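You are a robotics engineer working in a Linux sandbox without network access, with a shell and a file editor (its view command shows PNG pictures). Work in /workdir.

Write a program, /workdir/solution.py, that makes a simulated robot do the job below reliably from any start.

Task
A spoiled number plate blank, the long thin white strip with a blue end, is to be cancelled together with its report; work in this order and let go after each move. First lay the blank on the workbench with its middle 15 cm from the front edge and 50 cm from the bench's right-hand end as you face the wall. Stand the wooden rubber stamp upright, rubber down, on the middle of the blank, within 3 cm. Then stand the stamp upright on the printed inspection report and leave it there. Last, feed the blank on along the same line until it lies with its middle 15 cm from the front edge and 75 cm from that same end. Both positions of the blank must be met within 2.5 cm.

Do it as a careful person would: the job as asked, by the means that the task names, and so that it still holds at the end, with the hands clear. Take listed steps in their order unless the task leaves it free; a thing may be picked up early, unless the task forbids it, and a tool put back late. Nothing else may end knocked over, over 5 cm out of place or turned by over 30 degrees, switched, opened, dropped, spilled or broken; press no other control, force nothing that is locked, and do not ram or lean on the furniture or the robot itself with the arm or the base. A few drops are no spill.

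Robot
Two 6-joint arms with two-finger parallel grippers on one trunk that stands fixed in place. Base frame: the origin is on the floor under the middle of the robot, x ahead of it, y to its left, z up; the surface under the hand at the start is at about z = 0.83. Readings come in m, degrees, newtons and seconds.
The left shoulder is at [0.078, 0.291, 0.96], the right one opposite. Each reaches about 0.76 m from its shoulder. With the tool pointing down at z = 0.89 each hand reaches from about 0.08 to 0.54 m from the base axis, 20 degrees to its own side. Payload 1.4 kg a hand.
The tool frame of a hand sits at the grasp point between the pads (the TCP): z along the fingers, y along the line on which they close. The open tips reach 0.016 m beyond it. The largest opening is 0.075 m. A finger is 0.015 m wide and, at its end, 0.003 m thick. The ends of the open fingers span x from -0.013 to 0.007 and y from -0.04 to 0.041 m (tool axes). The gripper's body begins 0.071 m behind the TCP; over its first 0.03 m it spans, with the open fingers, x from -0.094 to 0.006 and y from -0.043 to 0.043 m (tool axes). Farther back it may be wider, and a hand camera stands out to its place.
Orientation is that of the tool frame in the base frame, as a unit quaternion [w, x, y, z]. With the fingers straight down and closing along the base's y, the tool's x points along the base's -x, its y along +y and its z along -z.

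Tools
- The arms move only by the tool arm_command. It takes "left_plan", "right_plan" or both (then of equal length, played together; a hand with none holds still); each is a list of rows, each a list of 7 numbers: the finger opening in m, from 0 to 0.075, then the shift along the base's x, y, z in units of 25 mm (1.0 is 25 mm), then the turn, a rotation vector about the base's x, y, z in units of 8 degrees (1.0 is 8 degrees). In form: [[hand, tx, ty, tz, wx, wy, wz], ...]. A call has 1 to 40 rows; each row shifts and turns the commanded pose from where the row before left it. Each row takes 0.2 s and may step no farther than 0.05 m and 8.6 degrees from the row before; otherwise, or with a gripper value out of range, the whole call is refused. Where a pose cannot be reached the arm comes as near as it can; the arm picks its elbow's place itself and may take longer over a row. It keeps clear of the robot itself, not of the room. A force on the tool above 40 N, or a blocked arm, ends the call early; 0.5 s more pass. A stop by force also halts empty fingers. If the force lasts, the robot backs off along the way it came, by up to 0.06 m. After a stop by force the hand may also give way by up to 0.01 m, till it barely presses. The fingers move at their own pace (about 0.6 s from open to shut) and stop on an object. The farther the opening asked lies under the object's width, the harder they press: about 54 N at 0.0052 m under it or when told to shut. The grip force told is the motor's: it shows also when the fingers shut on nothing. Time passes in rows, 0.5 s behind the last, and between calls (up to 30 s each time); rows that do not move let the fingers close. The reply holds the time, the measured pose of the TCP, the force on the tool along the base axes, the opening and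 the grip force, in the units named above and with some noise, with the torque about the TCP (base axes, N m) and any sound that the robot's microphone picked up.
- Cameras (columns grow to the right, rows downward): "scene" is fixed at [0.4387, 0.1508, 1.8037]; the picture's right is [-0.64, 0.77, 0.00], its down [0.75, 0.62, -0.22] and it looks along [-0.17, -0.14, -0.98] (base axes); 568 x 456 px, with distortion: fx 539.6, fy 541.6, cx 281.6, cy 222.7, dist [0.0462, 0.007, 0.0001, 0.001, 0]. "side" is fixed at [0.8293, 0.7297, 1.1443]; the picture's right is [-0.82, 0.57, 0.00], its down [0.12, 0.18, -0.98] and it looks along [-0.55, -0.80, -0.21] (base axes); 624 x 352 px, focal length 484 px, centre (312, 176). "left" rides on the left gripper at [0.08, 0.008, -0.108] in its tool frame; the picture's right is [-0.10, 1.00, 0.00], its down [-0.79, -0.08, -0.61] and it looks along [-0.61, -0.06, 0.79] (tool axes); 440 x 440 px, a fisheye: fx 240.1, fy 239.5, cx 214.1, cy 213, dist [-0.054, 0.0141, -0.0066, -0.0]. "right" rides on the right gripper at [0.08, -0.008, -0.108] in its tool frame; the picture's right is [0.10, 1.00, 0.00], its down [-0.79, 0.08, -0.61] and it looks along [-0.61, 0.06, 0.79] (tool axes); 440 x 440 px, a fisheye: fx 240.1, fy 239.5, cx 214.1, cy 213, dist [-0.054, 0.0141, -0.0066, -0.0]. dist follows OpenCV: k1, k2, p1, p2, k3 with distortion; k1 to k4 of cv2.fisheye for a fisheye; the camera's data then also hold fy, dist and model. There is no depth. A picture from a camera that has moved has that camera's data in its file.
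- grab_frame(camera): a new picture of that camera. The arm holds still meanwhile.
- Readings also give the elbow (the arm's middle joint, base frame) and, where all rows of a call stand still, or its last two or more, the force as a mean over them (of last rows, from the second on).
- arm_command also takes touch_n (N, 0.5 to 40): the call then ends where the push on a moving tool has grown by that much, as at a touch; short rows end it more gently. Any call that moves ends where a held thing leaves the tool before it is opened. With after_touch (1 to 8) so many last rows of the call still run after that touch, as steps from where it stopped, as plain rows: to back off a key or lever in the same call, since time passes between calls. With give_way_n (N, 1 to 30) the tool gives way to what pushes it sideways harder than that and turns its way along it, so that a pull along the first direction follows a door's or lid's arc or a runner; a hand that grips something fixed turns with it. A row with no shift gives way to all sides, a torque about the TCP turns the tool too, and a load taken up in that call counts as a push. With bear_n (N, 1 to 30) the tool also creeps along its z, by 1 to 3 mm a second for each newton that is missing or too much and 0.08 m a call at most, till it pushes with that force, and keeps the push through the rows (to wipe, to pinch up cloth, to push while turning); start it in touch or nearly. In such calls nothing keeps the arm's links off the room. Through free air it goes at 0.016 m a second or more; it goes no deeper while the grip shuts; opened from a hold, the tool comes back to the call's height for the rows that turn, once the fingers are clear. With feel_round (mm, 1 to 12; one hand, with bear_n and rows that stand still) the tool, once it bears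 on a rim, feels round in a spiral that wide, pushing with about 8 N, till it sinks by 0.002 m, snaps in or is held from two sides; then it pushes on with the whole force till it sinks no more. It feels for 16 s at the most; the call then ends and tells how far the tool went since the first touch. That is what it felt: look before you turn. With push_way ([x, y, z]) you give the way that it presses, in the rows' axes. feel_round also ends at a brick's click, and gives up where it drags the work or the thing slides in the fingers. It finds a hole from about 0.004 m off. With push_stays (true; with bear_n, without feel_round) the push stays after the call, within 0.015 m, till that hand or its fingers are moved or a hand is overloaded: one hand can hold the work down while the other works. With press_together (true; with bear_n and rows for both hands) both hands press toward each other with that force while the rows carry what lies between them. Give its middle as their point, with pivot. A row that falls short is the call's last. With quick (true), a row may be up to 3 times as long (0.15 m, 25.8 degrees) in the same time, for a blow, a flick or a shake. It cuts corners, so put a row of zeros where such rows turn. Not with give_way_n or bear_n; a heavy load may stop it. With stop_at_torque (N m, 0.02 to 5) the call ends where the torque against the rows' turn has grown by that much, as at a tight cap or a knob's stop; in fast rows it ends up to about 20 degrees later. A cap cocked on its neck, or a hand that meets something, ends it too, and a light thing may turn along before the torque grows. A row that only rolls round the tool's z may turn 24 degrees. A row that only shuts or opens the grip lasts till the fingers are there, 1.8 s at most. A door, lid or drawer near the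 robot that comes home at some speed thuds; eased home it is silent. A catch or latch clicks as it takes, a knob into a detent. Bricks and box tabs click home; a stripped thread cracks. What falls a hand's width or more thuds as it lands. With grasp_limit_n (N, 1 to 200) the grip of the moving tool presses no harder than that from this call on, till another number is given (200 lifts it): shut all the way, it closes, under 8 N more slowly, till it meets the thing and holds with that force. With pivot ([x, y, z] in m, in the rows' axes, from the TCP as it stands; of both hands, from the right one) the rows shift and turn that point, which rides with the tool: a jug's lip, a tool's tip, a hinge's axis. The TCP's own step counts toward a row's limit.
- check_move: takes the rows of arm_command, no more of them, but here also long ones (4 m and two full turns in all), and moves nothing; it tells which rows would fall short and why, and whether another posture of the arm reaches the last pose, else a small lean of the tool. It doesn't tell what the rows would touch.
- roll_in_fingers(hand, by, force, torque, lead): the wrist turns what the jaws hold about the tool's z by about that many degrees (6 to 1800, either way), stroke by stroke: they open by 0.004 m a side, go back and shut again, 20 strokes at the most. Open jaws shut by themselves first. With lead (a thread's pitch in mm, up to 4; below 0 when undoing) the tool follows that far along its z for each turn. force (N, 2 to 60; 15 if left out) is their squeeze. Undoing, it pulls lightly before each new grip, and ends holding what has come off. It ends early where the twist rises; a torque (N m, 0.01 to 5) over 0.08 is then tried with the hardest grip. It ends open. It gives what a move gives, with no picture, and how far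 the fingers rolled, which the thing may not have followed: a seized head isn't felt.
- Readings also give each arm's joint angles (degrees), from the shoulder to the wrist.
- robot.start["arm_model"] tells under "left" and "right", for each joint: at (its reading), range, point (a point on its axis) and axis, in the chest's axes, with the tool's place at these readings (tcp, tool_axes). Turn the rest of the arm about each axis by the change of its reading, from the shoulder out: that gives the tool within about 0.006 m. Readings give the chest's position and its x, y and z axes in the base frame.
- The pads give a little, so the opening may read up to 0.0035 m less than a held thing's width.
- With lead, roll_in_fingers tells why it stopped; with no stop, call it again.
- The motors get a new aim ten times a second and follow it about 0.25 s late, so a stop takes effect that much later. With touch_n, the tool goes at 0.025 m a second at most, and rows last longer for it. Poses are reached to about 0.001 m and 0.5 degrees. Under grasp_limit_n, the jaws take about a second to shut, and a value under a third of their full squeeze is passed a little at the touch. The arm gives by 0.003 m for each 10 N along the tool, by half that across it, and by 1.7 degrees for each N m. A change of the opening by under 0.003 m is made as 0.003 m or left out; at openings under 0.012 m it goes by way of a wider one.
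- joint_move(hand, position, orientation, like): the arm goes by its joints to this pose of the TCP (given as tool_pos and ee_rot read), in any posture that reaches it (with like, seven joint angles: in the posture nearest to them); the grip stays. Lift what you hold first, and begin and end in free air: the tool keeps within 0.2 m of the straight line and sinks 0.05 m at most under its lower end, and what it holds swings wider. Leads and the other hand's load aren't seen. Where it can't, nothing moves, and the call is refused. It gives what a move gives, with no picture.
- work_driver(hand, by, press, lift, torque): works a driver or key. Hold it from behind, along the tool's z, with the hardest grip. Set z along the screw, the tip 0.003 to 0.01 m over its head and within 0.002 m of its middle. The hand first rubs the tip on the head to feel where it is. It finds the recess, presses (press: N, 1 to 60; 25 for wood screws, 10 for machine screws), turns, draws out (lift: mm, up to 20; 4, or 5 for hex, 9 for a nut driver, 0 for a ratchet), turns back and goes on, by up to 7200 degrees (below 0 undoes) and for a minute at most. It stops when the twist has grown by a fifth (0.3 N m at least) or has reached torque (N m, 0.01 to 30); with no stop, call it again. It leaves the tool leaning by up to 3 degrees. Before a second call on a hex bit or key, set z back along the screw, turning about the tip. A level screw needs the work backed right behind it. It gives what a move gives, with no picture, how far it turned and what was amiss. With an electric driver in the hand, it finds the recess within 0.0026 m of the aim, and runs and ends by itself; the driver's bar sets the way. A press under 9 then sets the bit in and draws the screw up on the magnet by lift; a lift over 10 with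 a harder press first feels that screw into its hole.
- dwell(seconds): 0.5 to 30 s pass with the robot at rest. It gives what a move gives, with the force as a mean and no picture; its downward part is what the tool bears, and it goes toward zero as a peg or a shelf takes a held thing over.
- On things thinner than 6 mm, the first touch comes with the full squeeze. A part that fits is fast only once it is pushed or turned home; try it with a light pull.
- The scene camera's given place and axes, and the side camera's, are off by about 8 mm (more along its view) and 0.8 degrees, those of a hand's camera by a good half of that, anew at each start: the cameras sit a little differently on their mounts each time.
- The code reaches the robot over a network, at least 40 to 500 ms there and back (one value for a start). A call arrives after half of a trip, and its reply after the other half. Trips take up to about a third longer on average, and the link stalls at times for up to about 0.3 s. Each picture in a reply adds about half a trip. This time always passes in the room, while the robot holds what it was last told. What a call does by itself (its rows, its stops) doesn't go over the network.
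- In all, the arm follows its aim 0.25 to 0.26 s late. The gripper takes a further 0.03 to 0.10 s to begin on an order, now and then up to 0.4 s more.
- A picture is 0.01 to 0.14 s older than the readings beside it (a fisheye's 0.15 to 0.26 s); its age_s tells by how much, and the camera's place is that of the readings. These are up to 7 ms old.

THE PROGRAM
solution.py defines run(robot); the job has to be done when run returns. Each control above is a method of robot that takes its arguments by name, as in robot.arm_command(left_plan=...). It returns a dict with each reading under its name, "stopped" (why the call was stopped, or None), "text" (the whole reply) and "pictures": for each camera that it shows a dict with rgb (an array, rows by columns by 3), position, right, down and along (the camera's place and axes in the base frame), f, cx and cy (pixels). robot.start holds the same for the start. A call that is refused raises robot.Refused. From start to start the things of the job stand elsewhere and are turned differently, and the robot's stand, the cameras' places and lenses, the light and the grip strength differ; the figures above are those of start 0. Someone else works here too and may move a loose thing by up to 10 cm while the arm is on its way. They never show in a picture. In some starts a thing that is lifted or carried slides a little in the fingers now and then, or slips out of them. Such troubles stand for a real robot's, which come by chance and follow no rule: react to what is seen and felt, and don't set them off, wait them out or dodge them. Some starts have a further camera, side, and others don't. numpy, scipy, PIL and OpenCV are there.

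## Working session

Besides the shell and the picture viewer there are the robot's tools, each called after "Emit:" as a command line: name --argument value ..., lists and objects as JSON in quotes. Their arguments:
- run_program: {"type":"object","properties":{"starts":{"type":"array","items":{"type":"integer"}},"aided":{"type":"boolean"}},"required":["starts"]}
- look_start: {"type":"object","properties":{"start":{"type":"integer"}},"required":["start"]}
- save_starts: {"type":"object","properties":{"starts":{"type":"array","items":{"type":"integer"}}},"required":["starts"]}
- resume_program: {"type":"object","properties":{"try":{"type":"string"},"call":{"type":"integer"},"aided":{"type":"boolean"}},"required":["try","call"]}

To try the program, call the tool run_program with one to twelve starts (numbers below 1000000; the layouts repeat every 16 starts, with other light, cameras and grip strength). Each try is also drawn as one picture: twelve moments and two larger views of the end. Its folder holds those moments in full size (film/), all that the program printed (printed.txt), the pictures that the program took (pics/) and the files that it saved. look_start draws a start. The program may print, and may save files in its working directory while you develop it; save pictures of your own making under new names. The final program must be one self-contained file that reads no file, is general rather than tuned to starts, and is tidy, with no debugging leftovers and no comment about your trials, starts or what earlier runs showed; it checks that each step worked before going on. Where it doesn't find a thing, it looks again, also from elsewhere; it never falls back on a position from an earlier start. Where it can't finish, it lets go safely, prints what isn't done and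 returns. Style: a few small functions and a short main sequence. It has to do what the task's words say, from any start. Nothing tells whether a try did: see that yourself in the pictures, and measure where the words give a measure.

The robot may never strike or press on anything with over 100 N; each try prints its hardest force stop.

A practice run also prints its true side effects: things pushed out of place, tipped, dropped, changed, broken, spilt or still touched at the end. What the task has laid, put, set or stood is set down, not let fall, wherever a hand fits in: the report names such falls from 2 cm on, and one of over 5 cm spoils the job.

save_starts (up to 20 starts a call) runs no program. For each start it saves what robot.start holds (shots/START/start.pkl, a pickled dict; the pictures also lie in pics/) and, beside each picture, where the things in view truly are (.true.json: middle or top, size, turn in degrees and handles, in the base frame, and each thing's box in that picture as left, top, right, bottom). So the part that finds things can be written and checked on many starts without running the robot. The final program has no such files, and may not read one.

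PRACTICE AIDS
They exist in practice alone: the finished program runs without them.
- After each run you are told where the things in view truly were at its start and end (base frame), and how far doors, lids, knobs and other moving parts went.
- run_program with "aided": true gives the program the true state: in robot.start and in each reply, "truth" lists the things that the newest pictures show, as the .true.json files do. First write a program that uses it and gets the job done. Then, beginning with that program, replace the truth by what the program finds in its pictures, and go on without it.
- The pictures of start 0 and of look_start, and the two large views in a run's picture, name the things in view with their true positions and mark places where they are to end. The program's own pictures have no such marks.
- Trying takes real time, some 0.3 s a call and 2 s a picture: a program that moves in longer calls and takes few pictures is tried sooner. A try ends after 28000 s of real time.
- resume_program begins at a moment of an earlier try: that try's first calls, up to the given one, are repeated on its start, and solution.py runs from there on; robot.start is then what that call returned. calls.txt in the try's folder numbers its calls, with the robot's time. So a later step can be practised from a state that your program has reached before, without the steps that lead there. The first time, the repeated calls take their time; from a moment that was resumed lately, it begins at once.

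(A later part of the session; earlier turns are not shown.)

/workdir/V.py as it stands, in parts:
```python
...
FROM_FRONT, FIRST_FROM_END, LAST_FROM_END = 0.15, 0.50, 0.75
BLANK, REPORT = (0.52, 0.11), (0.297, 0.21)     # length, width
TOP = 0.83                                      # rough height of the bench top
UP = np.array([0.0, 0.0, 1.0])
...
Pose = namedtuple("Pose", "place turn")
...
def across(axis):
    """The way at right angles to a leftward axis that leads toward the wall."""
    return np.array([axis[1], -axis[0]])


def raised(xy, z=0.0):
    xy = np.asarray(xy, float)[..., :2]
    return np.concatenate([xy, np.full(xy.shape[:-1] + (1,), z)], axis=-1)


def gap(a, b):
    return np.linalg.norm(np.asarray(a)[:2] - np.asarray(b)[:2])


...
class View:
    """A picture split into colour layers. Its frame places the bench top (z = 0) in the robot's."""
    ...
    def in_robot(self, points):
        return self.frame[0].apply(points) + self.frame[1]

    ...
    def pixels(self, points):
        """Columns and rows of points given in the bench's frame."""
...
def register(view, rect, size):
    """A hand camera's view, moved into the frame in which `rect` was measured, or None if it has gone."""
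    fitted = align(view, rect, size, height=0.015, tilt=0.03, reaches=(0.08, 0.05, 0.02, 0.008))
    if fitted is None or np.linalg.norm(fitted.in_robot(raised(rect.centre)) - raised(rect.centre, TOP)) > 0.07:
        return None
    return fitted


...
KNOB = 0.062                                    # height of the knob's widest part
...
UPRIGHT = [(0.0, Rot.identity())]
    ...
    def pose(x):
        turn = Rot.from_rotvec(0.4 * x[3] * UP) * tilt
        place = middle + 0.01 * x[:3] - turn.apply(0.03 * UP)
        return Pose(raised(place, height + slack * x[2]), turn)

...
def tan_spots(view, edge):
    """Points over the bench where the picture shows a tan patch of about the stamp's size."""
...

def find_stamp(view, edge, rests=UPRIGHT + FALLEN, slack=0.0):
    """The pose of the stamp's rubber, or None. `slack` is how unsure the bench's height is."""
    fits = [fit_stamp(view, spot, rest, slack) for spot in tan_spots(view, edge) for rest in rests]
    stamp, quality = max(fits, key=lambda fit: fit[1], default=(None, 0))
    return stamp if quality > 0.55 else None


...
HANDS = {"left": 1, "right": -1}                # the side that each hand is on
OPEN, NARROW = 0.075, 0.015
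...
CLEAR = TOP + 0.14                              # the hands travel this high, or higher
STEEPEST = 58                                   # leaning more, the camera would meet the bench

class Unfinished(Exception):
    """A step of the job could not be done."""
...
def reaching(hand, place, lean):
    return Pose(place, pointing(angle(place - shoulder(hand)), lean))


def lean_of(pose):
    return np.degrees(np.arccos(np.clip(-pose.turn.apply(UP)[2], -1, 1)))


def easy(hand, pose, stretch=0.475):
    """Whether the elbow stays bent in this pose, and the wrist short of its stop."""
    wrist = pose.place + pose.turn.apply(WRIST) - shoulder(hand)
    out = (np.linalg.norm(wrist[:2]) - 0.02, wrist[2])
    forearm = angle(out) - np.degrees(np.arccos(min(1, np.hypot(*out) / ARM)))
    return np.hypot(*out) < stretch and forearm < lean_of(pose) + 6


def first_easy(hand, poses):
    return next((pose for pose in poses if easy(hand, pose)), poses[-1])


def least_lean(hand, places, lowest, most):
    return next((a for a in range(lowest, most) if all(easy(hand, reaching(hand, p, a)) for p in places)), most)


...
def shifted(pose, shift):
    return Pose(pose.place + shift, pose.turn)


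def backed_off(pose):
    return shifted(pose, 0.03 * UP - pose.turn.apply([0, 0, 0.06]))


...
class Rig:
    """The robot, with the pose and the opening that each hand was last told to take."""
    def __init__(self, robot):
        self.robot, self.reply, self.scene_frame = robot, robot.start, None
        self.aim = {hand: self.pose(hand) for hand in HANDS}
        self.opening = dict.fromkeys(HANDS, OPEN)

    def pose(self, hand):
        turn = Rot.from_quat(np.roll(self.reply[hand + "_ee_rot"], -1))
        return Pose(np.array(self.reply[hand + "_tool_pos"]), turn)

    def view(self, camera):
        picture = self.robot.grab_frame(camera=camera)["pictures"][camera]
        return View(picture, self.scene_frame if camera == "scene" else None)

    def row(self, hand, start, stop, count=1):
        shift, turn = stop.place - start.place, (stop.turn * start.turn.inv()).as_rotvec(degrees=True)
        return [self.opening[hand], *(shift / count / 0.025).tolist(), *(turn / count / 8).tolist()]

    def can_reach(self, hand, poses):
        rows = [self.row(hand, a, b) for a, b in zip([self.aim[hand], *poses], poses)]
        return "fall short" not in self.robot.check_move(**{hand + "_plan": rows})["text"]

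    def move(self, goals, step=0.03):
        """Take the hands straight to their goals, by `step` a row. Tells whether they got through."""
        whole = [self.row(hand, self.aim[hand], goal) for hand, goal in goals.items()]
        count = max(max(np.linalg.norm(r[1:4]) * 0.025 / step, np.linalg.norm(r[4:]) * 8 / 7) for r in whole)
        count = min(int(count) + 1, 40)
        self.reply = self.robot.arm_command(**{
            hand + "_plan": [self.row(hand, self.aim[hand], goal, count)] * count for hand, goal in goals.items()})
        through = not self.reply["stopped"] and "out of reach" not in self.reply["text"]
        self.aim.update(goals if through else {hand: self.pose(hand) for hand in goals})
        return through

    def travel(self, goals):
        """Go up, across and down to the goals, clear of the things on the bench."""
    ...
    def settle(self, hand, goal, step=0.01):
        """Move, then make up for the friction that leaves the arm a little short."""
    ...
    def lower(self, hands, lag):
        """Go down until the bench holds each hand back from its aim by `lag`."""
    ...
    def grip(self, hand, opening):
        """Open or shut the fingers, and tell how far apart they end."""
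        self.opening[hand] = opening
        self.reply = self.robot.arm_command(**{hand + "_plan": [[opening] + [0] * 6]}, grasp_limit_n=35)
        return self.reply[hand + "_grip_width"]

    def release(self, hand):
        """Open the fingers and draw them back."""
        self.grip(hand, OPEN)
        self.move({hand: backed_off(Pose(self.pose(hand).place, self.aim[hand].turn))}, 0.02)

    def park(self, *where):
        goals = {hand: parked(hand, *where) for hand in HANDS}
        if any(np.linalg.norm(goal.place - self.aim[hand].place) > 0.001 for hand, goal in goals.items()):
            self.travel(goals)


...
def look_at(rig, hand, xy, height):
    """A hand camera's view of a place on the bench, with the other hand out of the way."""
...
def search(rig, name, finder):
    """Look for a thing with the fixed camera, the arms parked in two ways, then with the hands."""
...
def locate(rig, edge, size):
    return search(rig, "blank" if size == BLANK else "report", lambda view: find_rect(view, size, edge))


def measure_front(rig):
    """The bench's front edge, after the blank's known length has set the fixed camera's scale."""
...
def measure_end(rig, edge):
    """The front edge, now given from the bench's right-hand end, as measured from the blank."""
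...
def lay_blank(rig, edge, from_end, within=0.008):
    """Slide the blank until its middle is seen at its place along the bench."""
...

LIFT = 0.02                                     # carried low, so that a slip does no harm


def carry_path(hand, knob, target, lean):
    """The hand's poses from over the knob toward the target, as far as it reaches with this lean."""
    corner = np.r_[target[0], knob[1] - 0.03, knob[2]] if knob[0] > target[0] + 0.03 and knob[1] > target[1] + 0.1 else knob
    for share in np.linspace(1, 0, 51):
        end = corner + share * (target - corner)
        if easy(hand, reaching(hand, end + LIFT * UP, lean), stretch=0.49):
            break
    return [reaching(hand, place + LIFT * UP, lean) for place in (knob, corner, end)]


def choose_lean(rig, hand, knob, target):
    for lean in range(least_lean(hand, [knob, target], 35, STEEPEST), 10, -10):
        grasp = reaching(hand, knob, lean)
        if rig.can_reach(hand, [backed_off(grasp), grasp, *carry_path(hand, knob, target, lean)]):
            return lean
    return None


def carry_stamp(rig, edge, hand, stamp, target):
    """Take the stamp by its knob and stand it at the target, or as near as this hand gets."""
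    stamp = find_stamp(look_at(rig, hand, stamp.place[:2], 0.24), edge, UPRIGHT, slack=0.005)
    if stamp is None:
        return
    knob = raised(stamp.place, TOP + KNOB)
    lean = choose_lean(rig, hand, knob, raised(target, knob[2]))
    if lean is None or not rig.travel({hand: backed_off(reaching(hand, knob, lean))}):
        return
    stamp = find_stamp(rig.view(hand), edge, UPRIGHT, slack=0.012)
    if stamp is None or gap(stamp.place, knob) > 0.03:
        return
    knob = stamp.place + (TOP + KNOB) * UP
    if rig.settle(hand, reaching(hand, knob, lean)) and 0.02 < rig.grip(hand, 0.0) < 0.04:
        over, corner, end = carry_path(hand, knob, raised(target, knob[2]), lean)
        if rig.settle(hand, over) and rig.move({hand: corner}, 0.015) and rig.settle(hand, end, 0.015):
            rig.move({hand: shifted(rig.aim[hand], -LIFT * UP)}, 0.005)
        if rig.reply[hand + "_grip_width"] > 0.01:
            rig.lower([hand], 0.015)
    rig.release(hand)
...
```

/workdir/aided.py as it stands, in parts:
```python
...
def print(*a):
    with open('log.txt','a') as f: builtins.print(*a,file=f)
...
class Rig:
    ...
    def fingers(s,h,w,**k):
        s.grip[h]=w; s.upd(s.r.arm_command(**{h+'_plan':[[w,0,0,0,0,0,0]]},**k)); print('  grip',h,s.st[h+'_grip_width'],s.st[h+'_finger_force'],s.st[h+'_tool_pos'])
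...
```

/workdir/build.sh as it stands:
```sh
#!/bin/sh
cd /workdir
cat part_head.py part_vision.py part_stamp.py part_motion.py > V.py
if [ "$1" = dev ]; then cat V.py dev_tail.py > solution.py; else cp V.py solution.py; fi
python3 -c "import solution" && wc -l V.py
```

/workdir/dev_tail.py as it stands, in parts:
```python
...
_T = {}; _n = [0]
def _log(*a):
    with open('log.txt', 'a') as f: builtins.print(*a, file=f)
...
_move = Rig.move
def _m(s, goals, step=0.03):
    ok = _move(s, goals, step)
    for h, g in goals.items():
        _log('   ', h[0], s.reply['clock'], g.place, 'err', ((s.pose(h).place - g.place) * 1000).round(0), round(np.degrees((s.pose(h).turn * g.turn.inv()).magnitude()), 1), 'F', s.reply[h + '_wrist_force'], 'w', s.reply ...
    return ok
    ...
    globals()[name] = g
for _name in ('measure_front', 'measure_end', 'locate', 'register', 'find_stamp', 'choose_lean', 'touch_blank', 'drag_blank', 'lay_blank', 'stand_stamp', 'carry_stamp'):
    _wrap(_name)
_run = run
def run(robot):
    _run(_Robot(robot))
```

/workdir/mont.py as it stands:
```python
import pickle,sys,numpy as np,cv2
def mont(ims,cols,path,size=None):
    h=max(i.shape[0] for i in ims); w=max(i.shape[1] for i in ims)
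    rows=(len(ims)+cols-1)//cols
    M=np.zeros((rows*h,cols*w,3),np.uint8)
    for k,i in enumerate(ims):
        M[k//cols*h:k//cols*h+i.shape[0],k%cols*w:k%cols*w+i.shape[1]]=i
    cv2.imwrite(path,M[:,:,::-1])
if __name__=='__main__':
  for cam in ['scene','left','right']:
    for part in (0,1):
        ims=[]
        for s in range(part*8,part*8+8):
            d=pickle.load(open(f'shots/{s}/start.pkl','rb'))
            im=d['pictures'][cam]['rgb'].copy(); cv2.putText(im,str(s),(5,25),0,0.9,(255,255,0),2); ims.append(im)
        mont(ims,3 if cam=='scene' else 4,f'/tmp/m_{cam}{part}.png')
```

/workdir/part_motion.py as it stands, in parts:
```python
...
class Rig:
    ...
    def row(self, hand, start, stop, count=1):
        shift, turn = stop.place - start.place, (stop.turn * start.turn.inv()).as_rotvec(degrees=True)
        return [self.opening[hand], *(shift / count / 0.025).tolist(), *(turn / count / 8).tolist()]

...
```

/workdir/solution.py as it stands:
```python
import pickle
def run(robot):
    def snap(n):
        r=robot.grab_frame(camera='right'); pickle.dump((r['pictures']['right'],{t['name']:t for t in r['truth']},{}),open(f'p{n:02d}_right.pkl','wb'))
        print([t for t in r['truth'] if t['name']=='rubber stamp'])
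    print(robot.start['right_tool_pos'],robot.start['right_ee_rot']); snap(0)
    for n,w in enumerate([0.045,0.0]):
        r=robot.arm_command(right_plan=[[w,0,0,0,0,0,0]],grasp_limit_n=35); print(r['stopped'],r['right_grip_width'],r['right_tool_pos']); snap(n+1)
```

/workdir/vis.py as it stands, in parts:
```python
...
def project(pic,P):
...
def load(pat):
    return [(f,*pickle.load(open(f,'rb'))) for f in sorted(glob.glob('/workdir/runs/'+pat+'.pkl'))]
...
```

View /tmp/v.png

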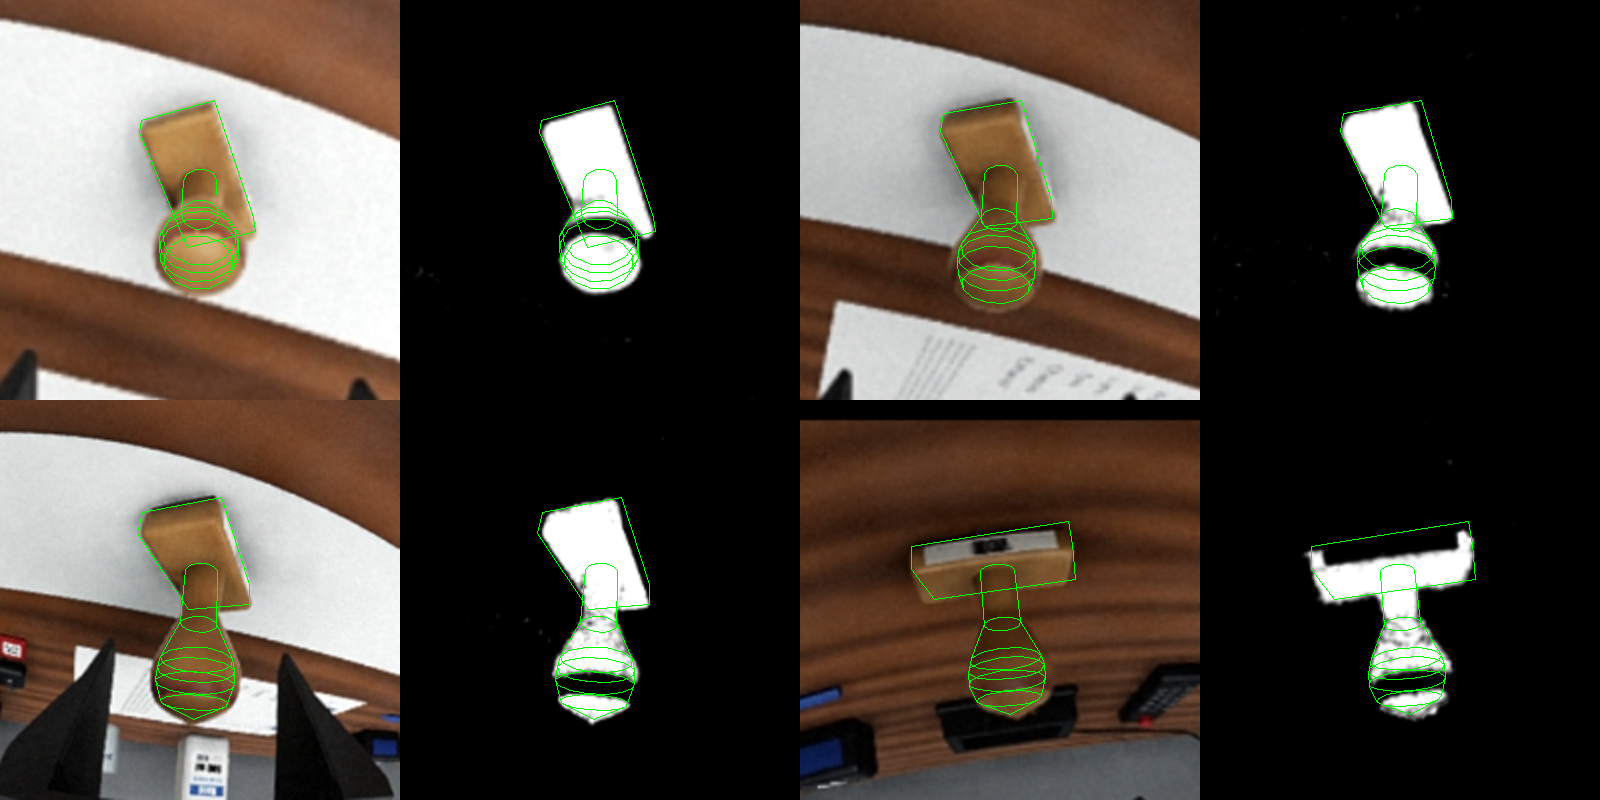

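```bash
cd /workdir && cat > /tmp/tips2.py <<'EOF'
import pickle,numpy as np,cv2,sys
sys.path.insert(0,'/workdir')
from vis import project
from mont import mont
from scipy.spatial.transform import Rotation as Rot
ims=[]
for s,h in [(18,'right'),(23,'right'),(18,'left'),(23,'left')]:
    d=pickle.load(open(f'shots/{s}/start.pkl','rb'))
    pic=d['pictures'][h]; R=Rot.from_quat(np.roll(d[h+'_ee_rot'],-1)); p=np.array(d[h+'_tool_pos'])
    im=cv2.resize(pic['rgb'][160:330,60:370],None,fx=3,fy=3,interpolation=cv2.INTER_CUBIC)
    im=np.uint8(255*(im/255.)**0.6)
    for sg in (-1,1):
        for P,c in (((0.005,0.0375,0.016),(0,255,0)),((-0.011,0.0375,0.016),(255,0,0)),((-0.02,0.0375,-0.02),(255,0,255)),((0.005,0.0405,0.016),(0,255,255)),((0.005,0.05,-0.02),(255,255,0)),((0.005,0.06,-0.05),(255,255,255))):
            u,v=project(pic,p+R.apply(np.array(P)*[1,sg,1])); cv2.circle(im,(int((u-60+.5)*3),int((v-160+.5)*3)),3,c,-1)
    ims.append(im)
mont(ims,2,'/tmp/v.png')
EOF
python3 /tmp/tips2.py
```

```text
(no output)
```

View /tmp/v.png

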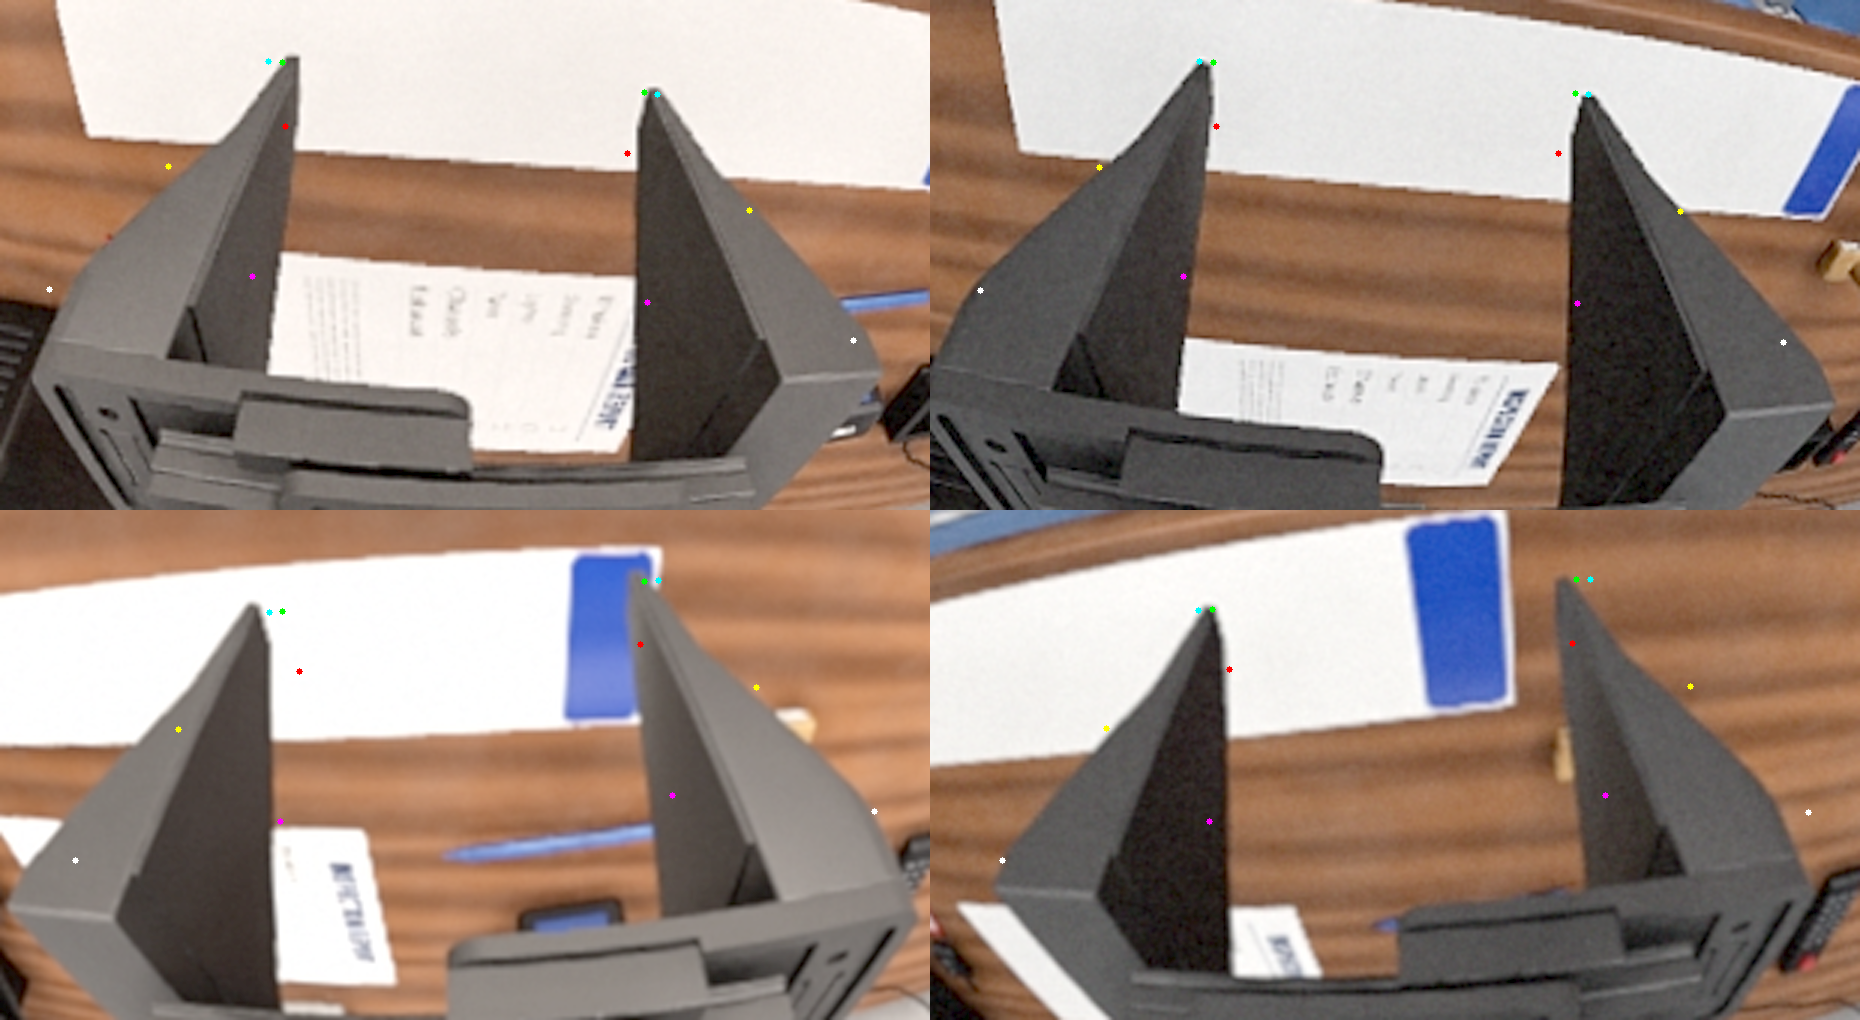

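```bash
cd /workdir && cat > /tmp/cal.py <<'EOF'
import pickle,numpy as np,cv2,sys,time
sys.path.insert(0,'/workdir')
from V import *
from mont import mont
np.set_printoptions(suppress=True,precision=1,linewidth=200)
FINGER=np.array([(-0.02,0.0375,-0.02),(0.005,0.0375,0.016),(0.005,0.0395,0.016),(0.005,0.048,-0.016)])
def mount_error(view,pose,F=FINGER):
    rim=np.vstack([np.linspace(F[0],F[1],12),np.linspace(F[3],F[2],12)])
    out=np.repeat([(0,-0.001,0),(0,0.001,0)],12,axis=0)
    both=lambda p: pose.turn.apply(np.vstack([p,p*(1,-1,1)]))
    rim,out=pose.place+both(rim)-TOP*UP,both(out)
    light=np.log(cv2.GaussianBlur(view.picture['rgb'].max(axis=2).astype(np.float32),(0,0),0.7)+30)
    axes=np.array([view.picture[k] for k in ('right','down','along')])
    best=np.zeros(3)
    for step in (0.0015,0.0005):
        shifts=best+step*(np.mgrid[-12:13,-12:13,-24:25:2].reshape(3,-1).T)@axes
        s=[cv2.remap(light,view.pixels(rim+k*out-shifts[:,None]),None,cv2.INTER_LINEAR) for k in (1,-1)]
        c=np.clip(s[0]-s[1],-0.3,0.3).mean(axis=1)
        best=shifts[c.argmax()]
    return best,c.max(),rim,axes
ims=[];R=[]
for s in range(36):
    d=pickle.load(open(f'shots/{s}/start.pkl','rb'))
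    for h in HANDS:
        pic=d['pictures'][h]; pose=Pose(np.array(d[h+'_tool_pos']),Rot.from_quat(np.roll(d[h+'_ee_rot'],-1)))
        v=View(pic); t=time.time(); b,q,rim,axes=mount_error(v,pose); R.append(axes@b*1000)
        print(s,h,axes@b*1000,round(float(q),2),round(time.time()-t,2),end=' | ' if h=='left' else '\n')
        im=cv2.resize(pic['rgb'][160:280,100:330],None,fx=1,fy=1)
        for u,w in v.pixels(rim-b): cv2.circle(im,(int(round(u-100)),int(round(w-160))),0,(0,255,0),-1)
        ims.append(im)
print(np.mean(R,0),np.std(R,0),np.mean(R[::2],0),np.mean(R[1::2],0))
mont(ims,8,'/tmp/v.png')
EOF
python3 /tmp/cal.py
```

```text
0 left [-1.  1. -3.] 0.25 0.25 | 0 right [ 6.   5.5 -5. ] 0.25 0.16
1 left [-5.   3.5 -1. ] 0.25 0.17 | 1 right [ 3.5 -0.5 -8. ] 0.25 0.17
2 left [ 2.  2. -1.] 0.25 0.17 | 2 right [ 3.   0.5 -5. ] 0.27 0.17
3 left [ 1. -0. -7.] 0.25 0.19 | 3 right [ 2.  5. -8.] 0.26 0.18
4 left [-1.   7.5 -8. ] 0.26 0.18 | 4 right [  3.5  -1.5 -19. ] 0.26 0.18
5 left [-2.5  4.  -2. ] 0.26 0.19 | 5 right [-0.5  1.  -5. ] 0.26 0.16
6 left [-2.  5. -4.] 0.26 0.15 | 6 right [ 0.5  2.  -7. ] 0.25 0.17
7 left [1.  2.5 7. ] 0.25 0.16 | 7 right [ 2.5 -2.   2. ] 0.26 0.15
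8 left [-1.5  1.  -3. ] 0.27 0.18 | 8 right [-1.5  4.  -0. ] 0.25 0.17
9 left [-0.5  9.  -3. ] 0.25 0.15 | 9 right [-2.5  1.5 -1. ] 0.26 0.15
10 left [-2. -0. -8.] 0.26 0.15 | 10 right [1.5 2.5 5. ] 0.24 0.16
11 left [ 0.5  2.  -4. ] 0.25 0.23 | 11 right [  2.    5.5 -17. ] 0.26 0.17
12 left [-0.5  1.  -5. ] 0.26 0.18 | 12 right [0.5 2.  1. ] 0.26 0.17
13 left [-2.   1.5 -7. ] 0.25 0.15 | 13 right [-0.  2. -5.] 0.26 0.15
14 left [-2.5  2.  -2. ] 0.26 0.14 | 14 right [7.5 1.  1. ] 0.25 0.15
15 left [-3.   5.5 -5. ] 0.24 0.15 | 15 right [2. 3. 2.] 0.25 0.15
16 left [ 3.  2. -5.] 0.26 0.16 | 16 right [ 5.5 -3.5  8. ] 0.26 0.17
17 left [  0.5   1.5 -11. ] 0.24 0.16 | 17 right [  0.5  -0.5 -13. ] 0.25 0.16
18 left [ 3.5  3.  -3. ] 0.24 0.17 | 18 right [ -2.    3.5 -13. ] 0.25 0.15
19 left [2.5 4.5 0. ] 0.25 0.16 | 19 right [ 3.  3. -5.] 0.26 0.17
20 left [2. 2. 3.] 0.26 0.16 | 20 right [  2.5   6.5 -12. ] 0.26 0.16
21 left [ 0.5  3.5 -5. ] 0.25 0.15 | 21 right [ -1.  -1. -10.] 0.25 0.17
22 left [  0.5   4.5 -12. ] 0.26 0.16 | 22 right [ 0.   2.5 -8. ] 0.26 0.2
23 left [  1.5   2.  -15. ] 0.26 0.19 | 23 right [-0.   1.5 -3. ] 0.26 0.16
24 left [ -0.5  -0.5 -14. ] 0.27 0.14 | 24 right [-0.5  6.5 -4. ] 0.26 0.17
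25 left [-4.5  2.   2. ] 0.26 0.16 | 25 right [  1.  -2. -10.] 0.26 0.14
26 left [-2.5  0.  -3. ] 0.26 0.14 | 26 right [ 3.5 -4.5 -1. ] 0.26 0.14
27 left [-3.5  6.  -1. ] 0.26 0.15 | 27 right [-0.5  6.  -7. ] 0.25 0.16
28 left [ 0.   4.5 -2. ] 0.26 0.16 | 28 right [-3.5 -4.5 -3. ] 0.25 0.15
29 left [-5.5  1.  -1. ] 0.26 0.18 | 29 right [ 3.5 -1.  -7. ] 0.25 0.16
30 left [-2.  8.  1.] 0.25 0.17 | 30 right [-1.5  3.  -9. ] 0.25 0.16
31 left [  1.5  -1.5 -11. ] 0.26 0.17 | 31 right [ 4.  5. -4.] 0.26 0.15
32 left [ 3.5  3.5 -8. ] 0.25 0.16 | 32 right [ 4.5  2.  -1. ] 0.25 0.17
33 left [-3.5  1.5 -8. ] 0.26 0.17 | 33 right [-2.  1. -5.] 0.25 0.17
34 left [-2. -1. -8.] 0.27 0.2 | 34 right [ 2.   5.5 -0. ] 0.25 0.16
35 left [ 1.5  6.  -5. ] 0.26 0.17 | 35 right [ -0.    0.5 -10. ] 0.27 0.18
[ 0.4  2.2 -4.8] [2.6 2.8 5.2] [-0.6  2.8 -4.5] [ 1.4  1.7 -5.2]
```

View /tmp/v.png

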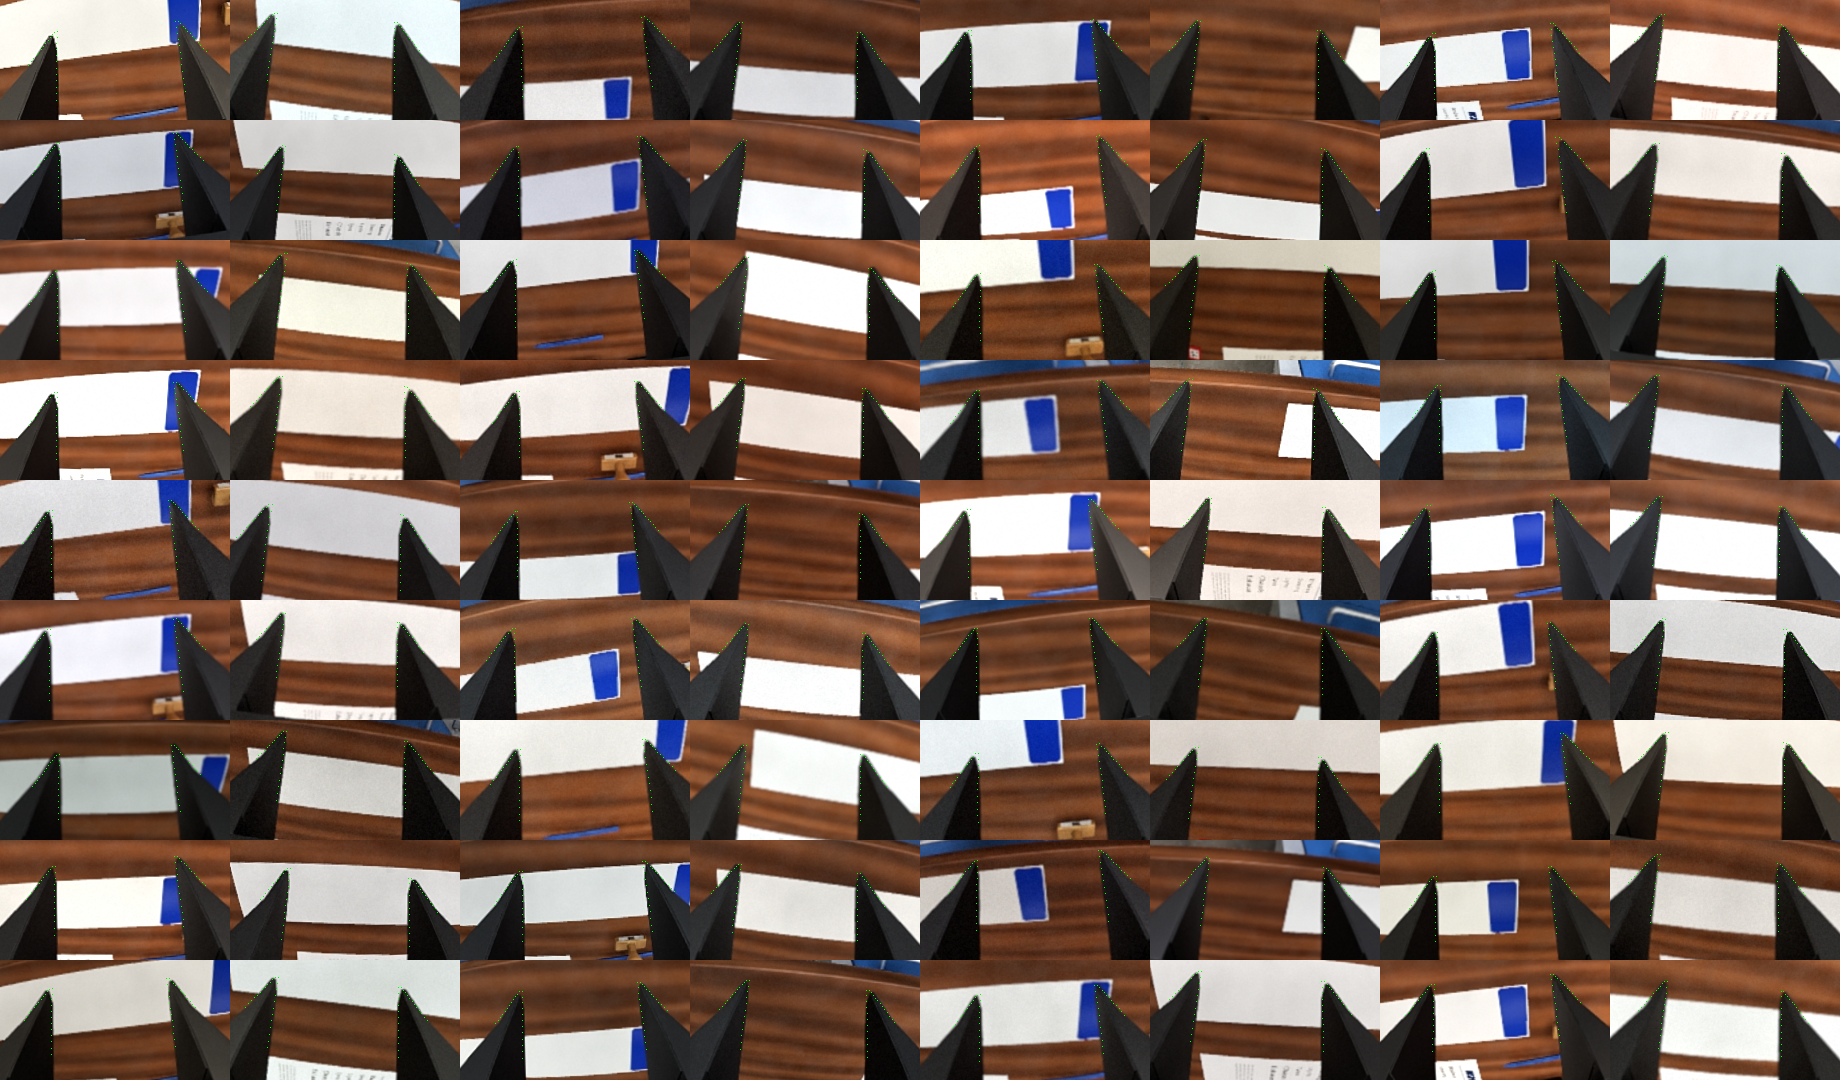

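```bash
cd /workdir && grep -h "out of reach" runs/*/log.txt runs/*/printed.txt | head -3 | cut -c1-400; cat > /tmp/cal2.py <<'EOF'
exec(open('/tmp/cal.py').read().split('ims=[];R=[]')[0])
data=[]
for s in range(0,36):
    d=pickle.load(open(f'shots/{s}/start.pkl','rb'))
    for h in HANDS:
        data.append((View(d['pictures'][h]),Pose(np.array(d[h+'_tool_pos']),Rot.from_quat(np.roll(d[h+'_ee_rot'],-1)))))
for F in ([(-0.02,0.0365,-0.02),(0.007,0.0365,0.016),(0.007,0.0385,0.016),(0.007,0.047,-0.016)],
          [(-0.02,0.037,-0.02),(0.007,0.037,0.016),(0.007,0.0385,0.016),(0.007,0.047,-0.016)],
          [(-0.02,0.0365,-0.02),(0.007,0.037,0.016),(0.007,0.039,0.016),(0.007,0.047,-0.016)],
          [(-0.02,0.0365,-0.02),(0.007,0.0365,0.016),(0.007,0.039,0.016),(0.007,0.046,-0.016)]):
    R=[];Q=[]
    for v,p in data:
        b,q,rim,axes=mount_error(v,p,np.array(F)); R.append(axes@b*1000); Q.append(q)
    print(F,np.mean(R,0),np.std(R,0),'%.4f %.3f'%(np.mean(Q),min(Q)))
F=np.array([(-0.02,0.0365,-0.02),(0.007,0.0365,0.016),(0.007,0.0385,0.016),(0.007,0.047,-0.016)])
import glob
for s in (21,24):
  d=pickle.load(open(f'shots/{s}/start.pkl','rb'))
  for h in HANDS:
    p0=d['pictures'][h]; pose=Pose(np.array(d[h+'_tool_pos']),Rot.from_quat(np.roll(d[h+'_ee_rot'],-1)))
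    A=lambda p: Rot.from_matrix(np.array([p['right'],p['down'],p['along']]).T)
    out=[]
    for pic in [p0]+[pickle.load(open(f,'rb'))[0] for f in sorted(glob.glob(f'runs/010_start{s}/p*_{h}.pkl'))][:9]:
        D=A(pic)*A(p0).inv(); ps=Pose(pic['position']+D.apply(pose.place-p0['position']),D*pose.turn)
        b,q,rim,axes=mount_error(View(pic),ps,F)
        if q>0.18: out.append(f'{axes@b*1000} {q:.2f}')
        else: out.append(f'({q:.2f})')
    print(s,h,' '.join(out))
EOF
python3 /tmp/cal2.py
```

```text
  !! left hand out of reach, approached as far as the arm can: row 3 (row 3: joint 4 at its end (1 is at the shoulder); short by 0.009 m and 0.0 degrees)
  !! left hand out of reach, approached as far as the arm can: row 2 (row 2: the arm can't take that pose from this posture; short by 0.019 m and 0.0 degrees)
  !! right hand out of reach, approached as far as the arm can: row 3 (row 3: joint 4 at its end (1 is at the shoulder); short by 0.011 m and 0.0 degrees)
[(-0.02, 0.0365, -0.02), (0.007, 0.0365, 0.016), (0.007, 0.0385, 0.016), (0.007, 0.047, -0.016)] [ 0.3 -0.7 -0.5] [2.6 2.8 5.2] 0.2652 0.248
[(-0.02, 0.037, -0.02), (0.007, 0.037, 0.016), (0.007, 0.0385, 0.016), (0.007, 0.047, -0.016)] [ 0.4  0.5 -3. ] [2.6 2.8 5.1] 0.2561 0.242
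[(-0.02, 0.0365, -0.02), (0.007, 0.037, 0.016), (0.007, 0.039, 0.016), (0.007, 0.047, -0.016)] [ 0.4 -0.6 -1.3] [2.6 2.7 5.2] 0.2709 0.253
[(-0.02, 0.0365, -0.02), (0.007, 0.0365, 0.016), (0.007, 0.039, 0.016), (0.007, 0.046, -0.016)] [ 0.3 -0.4 -0.7] [2.6 2.8 5.2] 0.2720 0.256
21 left [0.5 0.5 0. ] 0.27 (0.13) [ 0.5 -0.  -1. ] 0.26 [ 0.5 -0.   1. ] 0.22 [ 0.5 -0.   0. ] 0.27 (0.11) (0.10)
21 right [-1.  -3.5 -6. ] 0.27 [ -8.5  -0.  -37. ] 0.22 (0.13) [ -8.    0.5 -36. ] 0.21 [-0.5 -4.5 -5. ] 0.27 [-1. -4. -6.] 0.27 [-0.5 -4.  -6. ] 0.27 [-0.5 -4.  -5. ] 0.27 [-1.  -3.5 -6. ] 0.27 [-0.5 -4.5 -5. ] 0.27
24 left [ -0.5  -2.5 -10. ] 0.28 (0.08) (0.09) [ -1.   -2.5 -10. ] 0.22 [ -0.  -2. -11.] 0.23 [ -0.5  -2.5 -10. ] 0.29 (0.11) (0.07)
24 right [-0.5  4.5 -1. ] 0.27 (0.18) (0.09) (0.17) (0.10) [-0.5  4.5 -1. ] 0.26 [-0.5  5.  -2. ] 0.26 [-0.5  4.5 -2. ] 0.24 [-0.5  5.  -2. ] 0.26 [ 0.   3.5 -1. ] 0.26
```

```bash
cd /workdir && cp V.py V_old.py && python3 - <<'EOF'
import re
def sub(path, old, new):
    s=open(path).read(); assert s.count(old)==1,(path,old[:60],s.count(old)); open(path,'w').write(s.replace(old,new))

open('part_vision.py','a').write('''

# An open finger's inner and outer edge as its camera sees them (tool axes), and the way out of it.
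FINGER = np.vstack([np.linspace((-0.02, 0.0365, -0.02), (0.007, 0.0365, 0.016), 12),
                    np.linspace((0.007, 0.046, -0.016), (0.007, 0.039, 0.016), 12)])
OUTWARD = np.repeat([(0, -0.001, 0), (0, 0.001, 0)], 12, axis=0)


def mount_error(view, pose):
    """How far a hand's camera sits from its given place (tool axes), judged by the open fingers."""
    light = np.log(cv2.GaussianBlur(view.picture["rgb"].max(axis=2).astype(np.float32), (0, 0), 0.7) + 30)

    def brightness(points, errors):
        seen = (np.vstack([points, points * (1, -1, 1)]) - errors[:, None]) @ pose.turn.as_matrix().T
        return cv2.remap(light, view.pixels(seen + pose.place - TOP * UP), None, cv2.INTER_LINEAR)

    best = np.zeros(3)
    for step in (0.0015, 0.0005):
        errors = best + step * np.mgrid[-16:17, -10:11, -16:17].reshape(3, -1).T
        steps = brightness(FINGER + OUTWARD, errors) - brightness(FINGER - OUTWARD, errors)
        contrast = np.clip(steps, -0.3, 0.3).mean(axis=1)
        best = errors[contrast.argmax()]
    return best if contrast.max() > 0.2 else np.zeros(3)
''')

sub('part_stamp.py','''    fits = [fit_stamp(view, spot, rest, slack) for spot in tan_spots(view, edge) for rest in rests]
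    stamp, quality = max(fits, key=lambda fit: fit[1], default=(None, 0))
''','''    fits = [fit_stamp(view, spot, rest, slack) for spot in tan_spots(view, edge) for rest in rests]
    stamp, quality = max(fits, key=lambda fit: fit[1] + 0.05 * upright(fit[0]), default=(None, 0))
''')
sub('part_stamp.py','''def find_stamp(''','''def upright(stamp):
    return stamp.turn.apply(UP)[2] > 0.9


def find_stamp(''')

m='part_motion.py'
sub(m,'STEEPEST = 58 ','STEEPEST = 56 ')
sub(m,'''        self.opening = dict.fromkeys(HANDS, OPEN)

    def pose(''','''        self.opening = dict.fromkeys(HANDS, OPEN)
        self.mount = {hand: mount_error(View(self.picture(hand)), self.pose(hand)) for hand in HANDS}

    def pose(''')
sub(m,'''    def view(self, camera):
        picture = self.robot.grab_frame(camera=camera)["pictures"][camera]
        return View(picture, self.scene_frame if camera == "scene" else None)
''','''    def picture(self, camera):
        return self.robot.grab_frame(camera=camera)["pictures"][camera]

    def view(self, camera):
        picture = self.picture(camera)
        if camera == "scene":
            return View(picture, self.scene_frame)
        error = self.pose(camera).turn.apply(self.mount[camera])
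        return View(dict(picture, position=picture["position"] + error))
''')
sub(m,'''    def move(self, goals, step=0.03):
        """Take the hands straight to their goals, by `step` a row. Tells whether they got through."""
''','''    def move(self, goals, step=0.03, **options):
        """Take the hands straight to their goals, by `step` a row. Tells whether they got through."""
''')
sub(m,'''        self.reply = self.robot.arm_command(**{
            hand + "_plan": [self.row(hand, self.aim[hand], goal, count)] * count for hand, goal in goals.items()})
''','''        for hand, goal in goals.items():
            options[hand + "_plan"] = [self.row(hand, self.aim[hand], goal, count)] * count
        try:
            self.reply = self.robot.arm_command(**options)
        except self.robot.Refused:
            return False
''')
sub(m,'''        self.reply = self.robot.arm_command(**{hand + "_plan": [[opening] + [0] * 6]}, grasp_limit_n=35)
''','''        self.move({hand: self.aim[hand]}, grasp_limit_n=35)
''')
sub(m,'''        if any(np.linalg.norm(goal.place - self.aim[hand].place) > 0.001 for hand, goal in goals.items()):
            self.travel(goals)
''','''        if any(gap(goal.place, self.aim[hand].place) > 0.01 for hand, goal in goals.items()):
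            self.travel(goals)
        for hand in HANDS:                      # a move that fell short can leave the reckoning off
            if np.linalg.norm(self.pose(hand).place - self.aim[hand].place) > 0.008:
                self.aim[hand] = self.pose(hand)
''')
s=open(m).read()
i=s.index('LIFT = 0.02 ')
s=s[:i]+'''LIFT = 0.02                                     # carried low, so that a slip does no harm
PADS = np.array([-0.005, 0, -0.004])            # where the knob is held best (tool axes)


def holding(hand, knob, lean):
    pose = reaching(hand, knob, lean)
    return shifted(pose, -pose.turn.apply(PADS))


def carry_path(hand, knob, target, lean):
    """The hand's poses from over the knob toward the target, as far as it reaches with this lean."""
    corner, target = knob, raised(target, knob[2])
    if knob[0] > target[0] + 0.03 and knob[1] > target[1] + 0.1:    # out of the clutter first
        corner = np.r_[target[0], knob[1] - 0.03, knob[2]]
    ends = [holding(hand, place + LIFT * UP, lean) for place in np.linspace(target, corner, 51)]
    return holding(hand, knob + LIFT * UP, lean), ends[-1], first_easy(hand, ends, stretch=0.49)


def choose_lean(rig, hand, knob, target):
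    """A lean of the hand with which it can take the stamp and carry it, or None."""
    for lean in range(least_lean(hand, [knob, raised(target, knob[2])], 35, STEEPEST), 10, -10):
        grasp = holding(hand, knob, lean)
        if rig.can_reach(hand, [backed_off(grasp), grasp, *carry_path(hand, knob, target, lean)]):
            return lean
    return None


def take_knob(rig, hand, knob, lean):
    """Come up to the knob, taking new aim twice, and grip it. Gives its place, or None."""
    if not rig.travel({hand: backed_off(holding(hand, knob, lean))}):
        return None
    for _ in range(2):
        stamp, quality = fit_stamp(rig.view(hand), raised(knob, 0.03), UPRIGHT[0], slack=0.012)
        if quality < 0.55 or gap(stamp.place, knob) > 0.03:
            return None
        knob = stamp.place + (TOP + KNOB) * UP
        if not rig.settle(hand, holding(hand, knob, lean)):
            return None
    return knob if 0.02 < rig.grip(hand, 0.0) < 0.04 else None


def carry_stamp(rig, edge, hand, stamp, target):
    """Take the stamp by its knob and stand it at the target, or as near as this hand gets."""
    stamp = find_stamp(look_at(rig, hand, stamp.place[:2], 0.24), edge, UPRIGHT, slack=0.005)
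    lean = stamp and choose_lean(rig, hand, raised(stamp.place, TOP + KNOB), target)
    if lean is None:
        return
    knob = take_knob(rig, hand, raised(stamp.place, TOP + KNOB), lean)
    if knob is not None:
        over, corner, end = carry_path(hand, knob, target, lean)
        if rig.settle(hand, over) and rig.move({hand: corner}, 0.015) and rig.settle(hand, end, 0.015):
            rig.move({hand: shifted(rig.aim[hand], -LIFT * UP)}, 0.005)
        if rig.reply[hand + "_grip_width"] > 0.01:
            rig.lower([hand], 0.015)
    rig.release(hand)


def stand_stamp(rig, edge, size, within):
    """Move the stamp until it is seen upright near the middle of the blank or the report."""
    for attempt in range(8):
        rect = locate(rig, edge, size)
        stamp = search(rig, "stamp", lambda view: find_stamp(view, edge))
        if not upright(stamp):
            raise Unfinished("the stamp has fallen over")
        offset = np.array([rect.axis, across(rect.axis)]) @ (stamp.place[:2] - rect.centre)
        if np.linalg.norm(offset / within) < 1 + 0.04 * attempt:
            return
        hand = "left" if stamp.place[1] > 0 else "right"
        view = register(look_at(rig, hand, rect.centre, 0.3), rect, size)
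        if view:
            carry_stamp(rig, edge, hand, stamp, view.in_robot(raised(rect.centre)))
    raise Unfinished("the stamp did not come to its place")


# ---------------------------------------------------------------- the job

ON_BLANK, ON_REPORT = (0.02, 0.02), (0.1, 0.065)    # how near the middle: along and across


def run(robot):
    rig = Rig(robot)
    to_do = ["lay the blank at its first place", "stamp the blank", "stamp the report", "feed the blank on"]
    try:
        edge = measure_end(rig, measure_front(rig))
        lay_blank(rig, edge, FIRST_FROM_END, within=0.04)
        edge = measure_end(rig, edge)           # closer to the end, the blank gives a better measure
        lay_blank(rig, edge, FIRST_FROM_END)
        to_do.pop(0)
        stand_stamp(rig, edge, BLANK, ON_BLANK)
        to_do.pop(0)
        stand_stamp(rig, edge, REPORT, ON_REPORT)
        to_do.pop(0)
        lay_blank(rig, edge, LAST_FROM_END)
        to_do = ["leave the stamp on the report"]
        stand_stamp(rig, edge, REPORT, 1.3 * np.array(ON_REPORT))   # only a look, if it still stands there
        print("Done.")
    except (Unfinished, robot.Refused) as reason:
        print(f"Stopped because {reason}. Not done: {', '.join(to_do)}.")
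    rig.park()
'''
open(m,'w').write(s)
sub(m,'''def easy(hand, pose, stretch=0.475):''','''def easy(hand, pose, stretch=0.475):''')
sub(m,'''def first_easy(hand, poses):
    return next((pose for pose in poses if easy(hand, pose)), poses[-1])''','''def first_easy(hand, poses, **limits):
    return next((pose for pose in poses if easy(hand, pose, **limits)), poses[-1])''')

d='dev_tail.py'
sub(d,'def _m(s, goals, step=0.03):\n    ok = _move(s, goals, step)','def _m(s, goals, step=0.03, **o):\n    ok = _move(s, goals, step, **o)')
sub(d,"'choose_lean', ","'choose_lean', 'mount_error', 'take_knob', ")
sub(d,"_run = run\n",'''_run = run
_fit = fit_stamp
def fit_stamp(view, middle, rest, slack):
    r = _fit(view, middle, rest, slack)
    if slack > 0.01:
        rig = _RIG[0]; h = min(HANDS, key=lambda h: np.linalg.norm(rig.pose(h).place - view.picture['position'])); p = rig.pose(h)
        _log('fit', h, r[0].place, round(float(r[1]), 2), 'in tool', (p.turn.inv().apply(r[0].place + (TOP + KNOB) * UP - p.place) * 1000).round(1), 'lean', round(lean_of(p)), _T.get('rubber stamp', {}).get('centre', ''))
    return r
_RIG = [None]; _grip = Rig.grip; _init = Rig.__init__
def _i(s, robot): _RIG[0] = s; _init(s, robot)
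def _g(s, hand, opening):
    w = _grip(s, hand, opening)
    if opening == 0 and w > 0.02: fit_stamp(s.view(hand), raised(s.pose(hand).place, 0.03), UPRIGHT[0], 0.012)
    return w
Rig.grip = _g; Rig.__init__ = _i
''')
EOF
./build.sh dev && python3 - <<'EOF'
import sys,pickle,time; sys.path.insert(0,'/workdir')
from V import *
for s in (4,16,21):
    d=pickle.load(open(f'/workdir/shots/{s}/start.pkl','rb'))
    for h in HANDS:
        t=time.time(); print(s,h,mount_error(View(d['pictures'][h]),Pose(np.array(d[h+'_tool_pos']),Rot.from_quat(np.roll(d[h+'_ee_rot'],-1)))),round(time.time()-t,2))
EOF
```

```text
749 V.py
4 left [-0.001  -0.0015 -0.0065] 0.5
4 right [ 0.012   0.0025 -0.0095] 0.39
16 left [0.     0.0025 0.0005] 0.37
16 right [-0.0015  0.006   0.013 ] 0.38
21 left [-0.0005  0.0005  0.    ] 0.38
21 right [ 0.006  -0.0015 -0.003 ] 0.42
```

```bash
cd /workdir && python3 - <<'EOF'
def sub(path, old, new):
    s=open(path).read(); assert s.count(old)==1,(path,old[:60],s.count(old)); open(path,'w').write(s.replace(old,new))
sub('part_motion.py','''        return [self.opening[hand], *(shift / count / 0.025).tolist(), *(turn / count / 8).tolist()]''','''        return np.r_[self.opening[hand], shift / count / 0.025, turn / count / 8].round(6).tolist()''')
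EOF
./build.sh dev
```

```text
749 V.py
```

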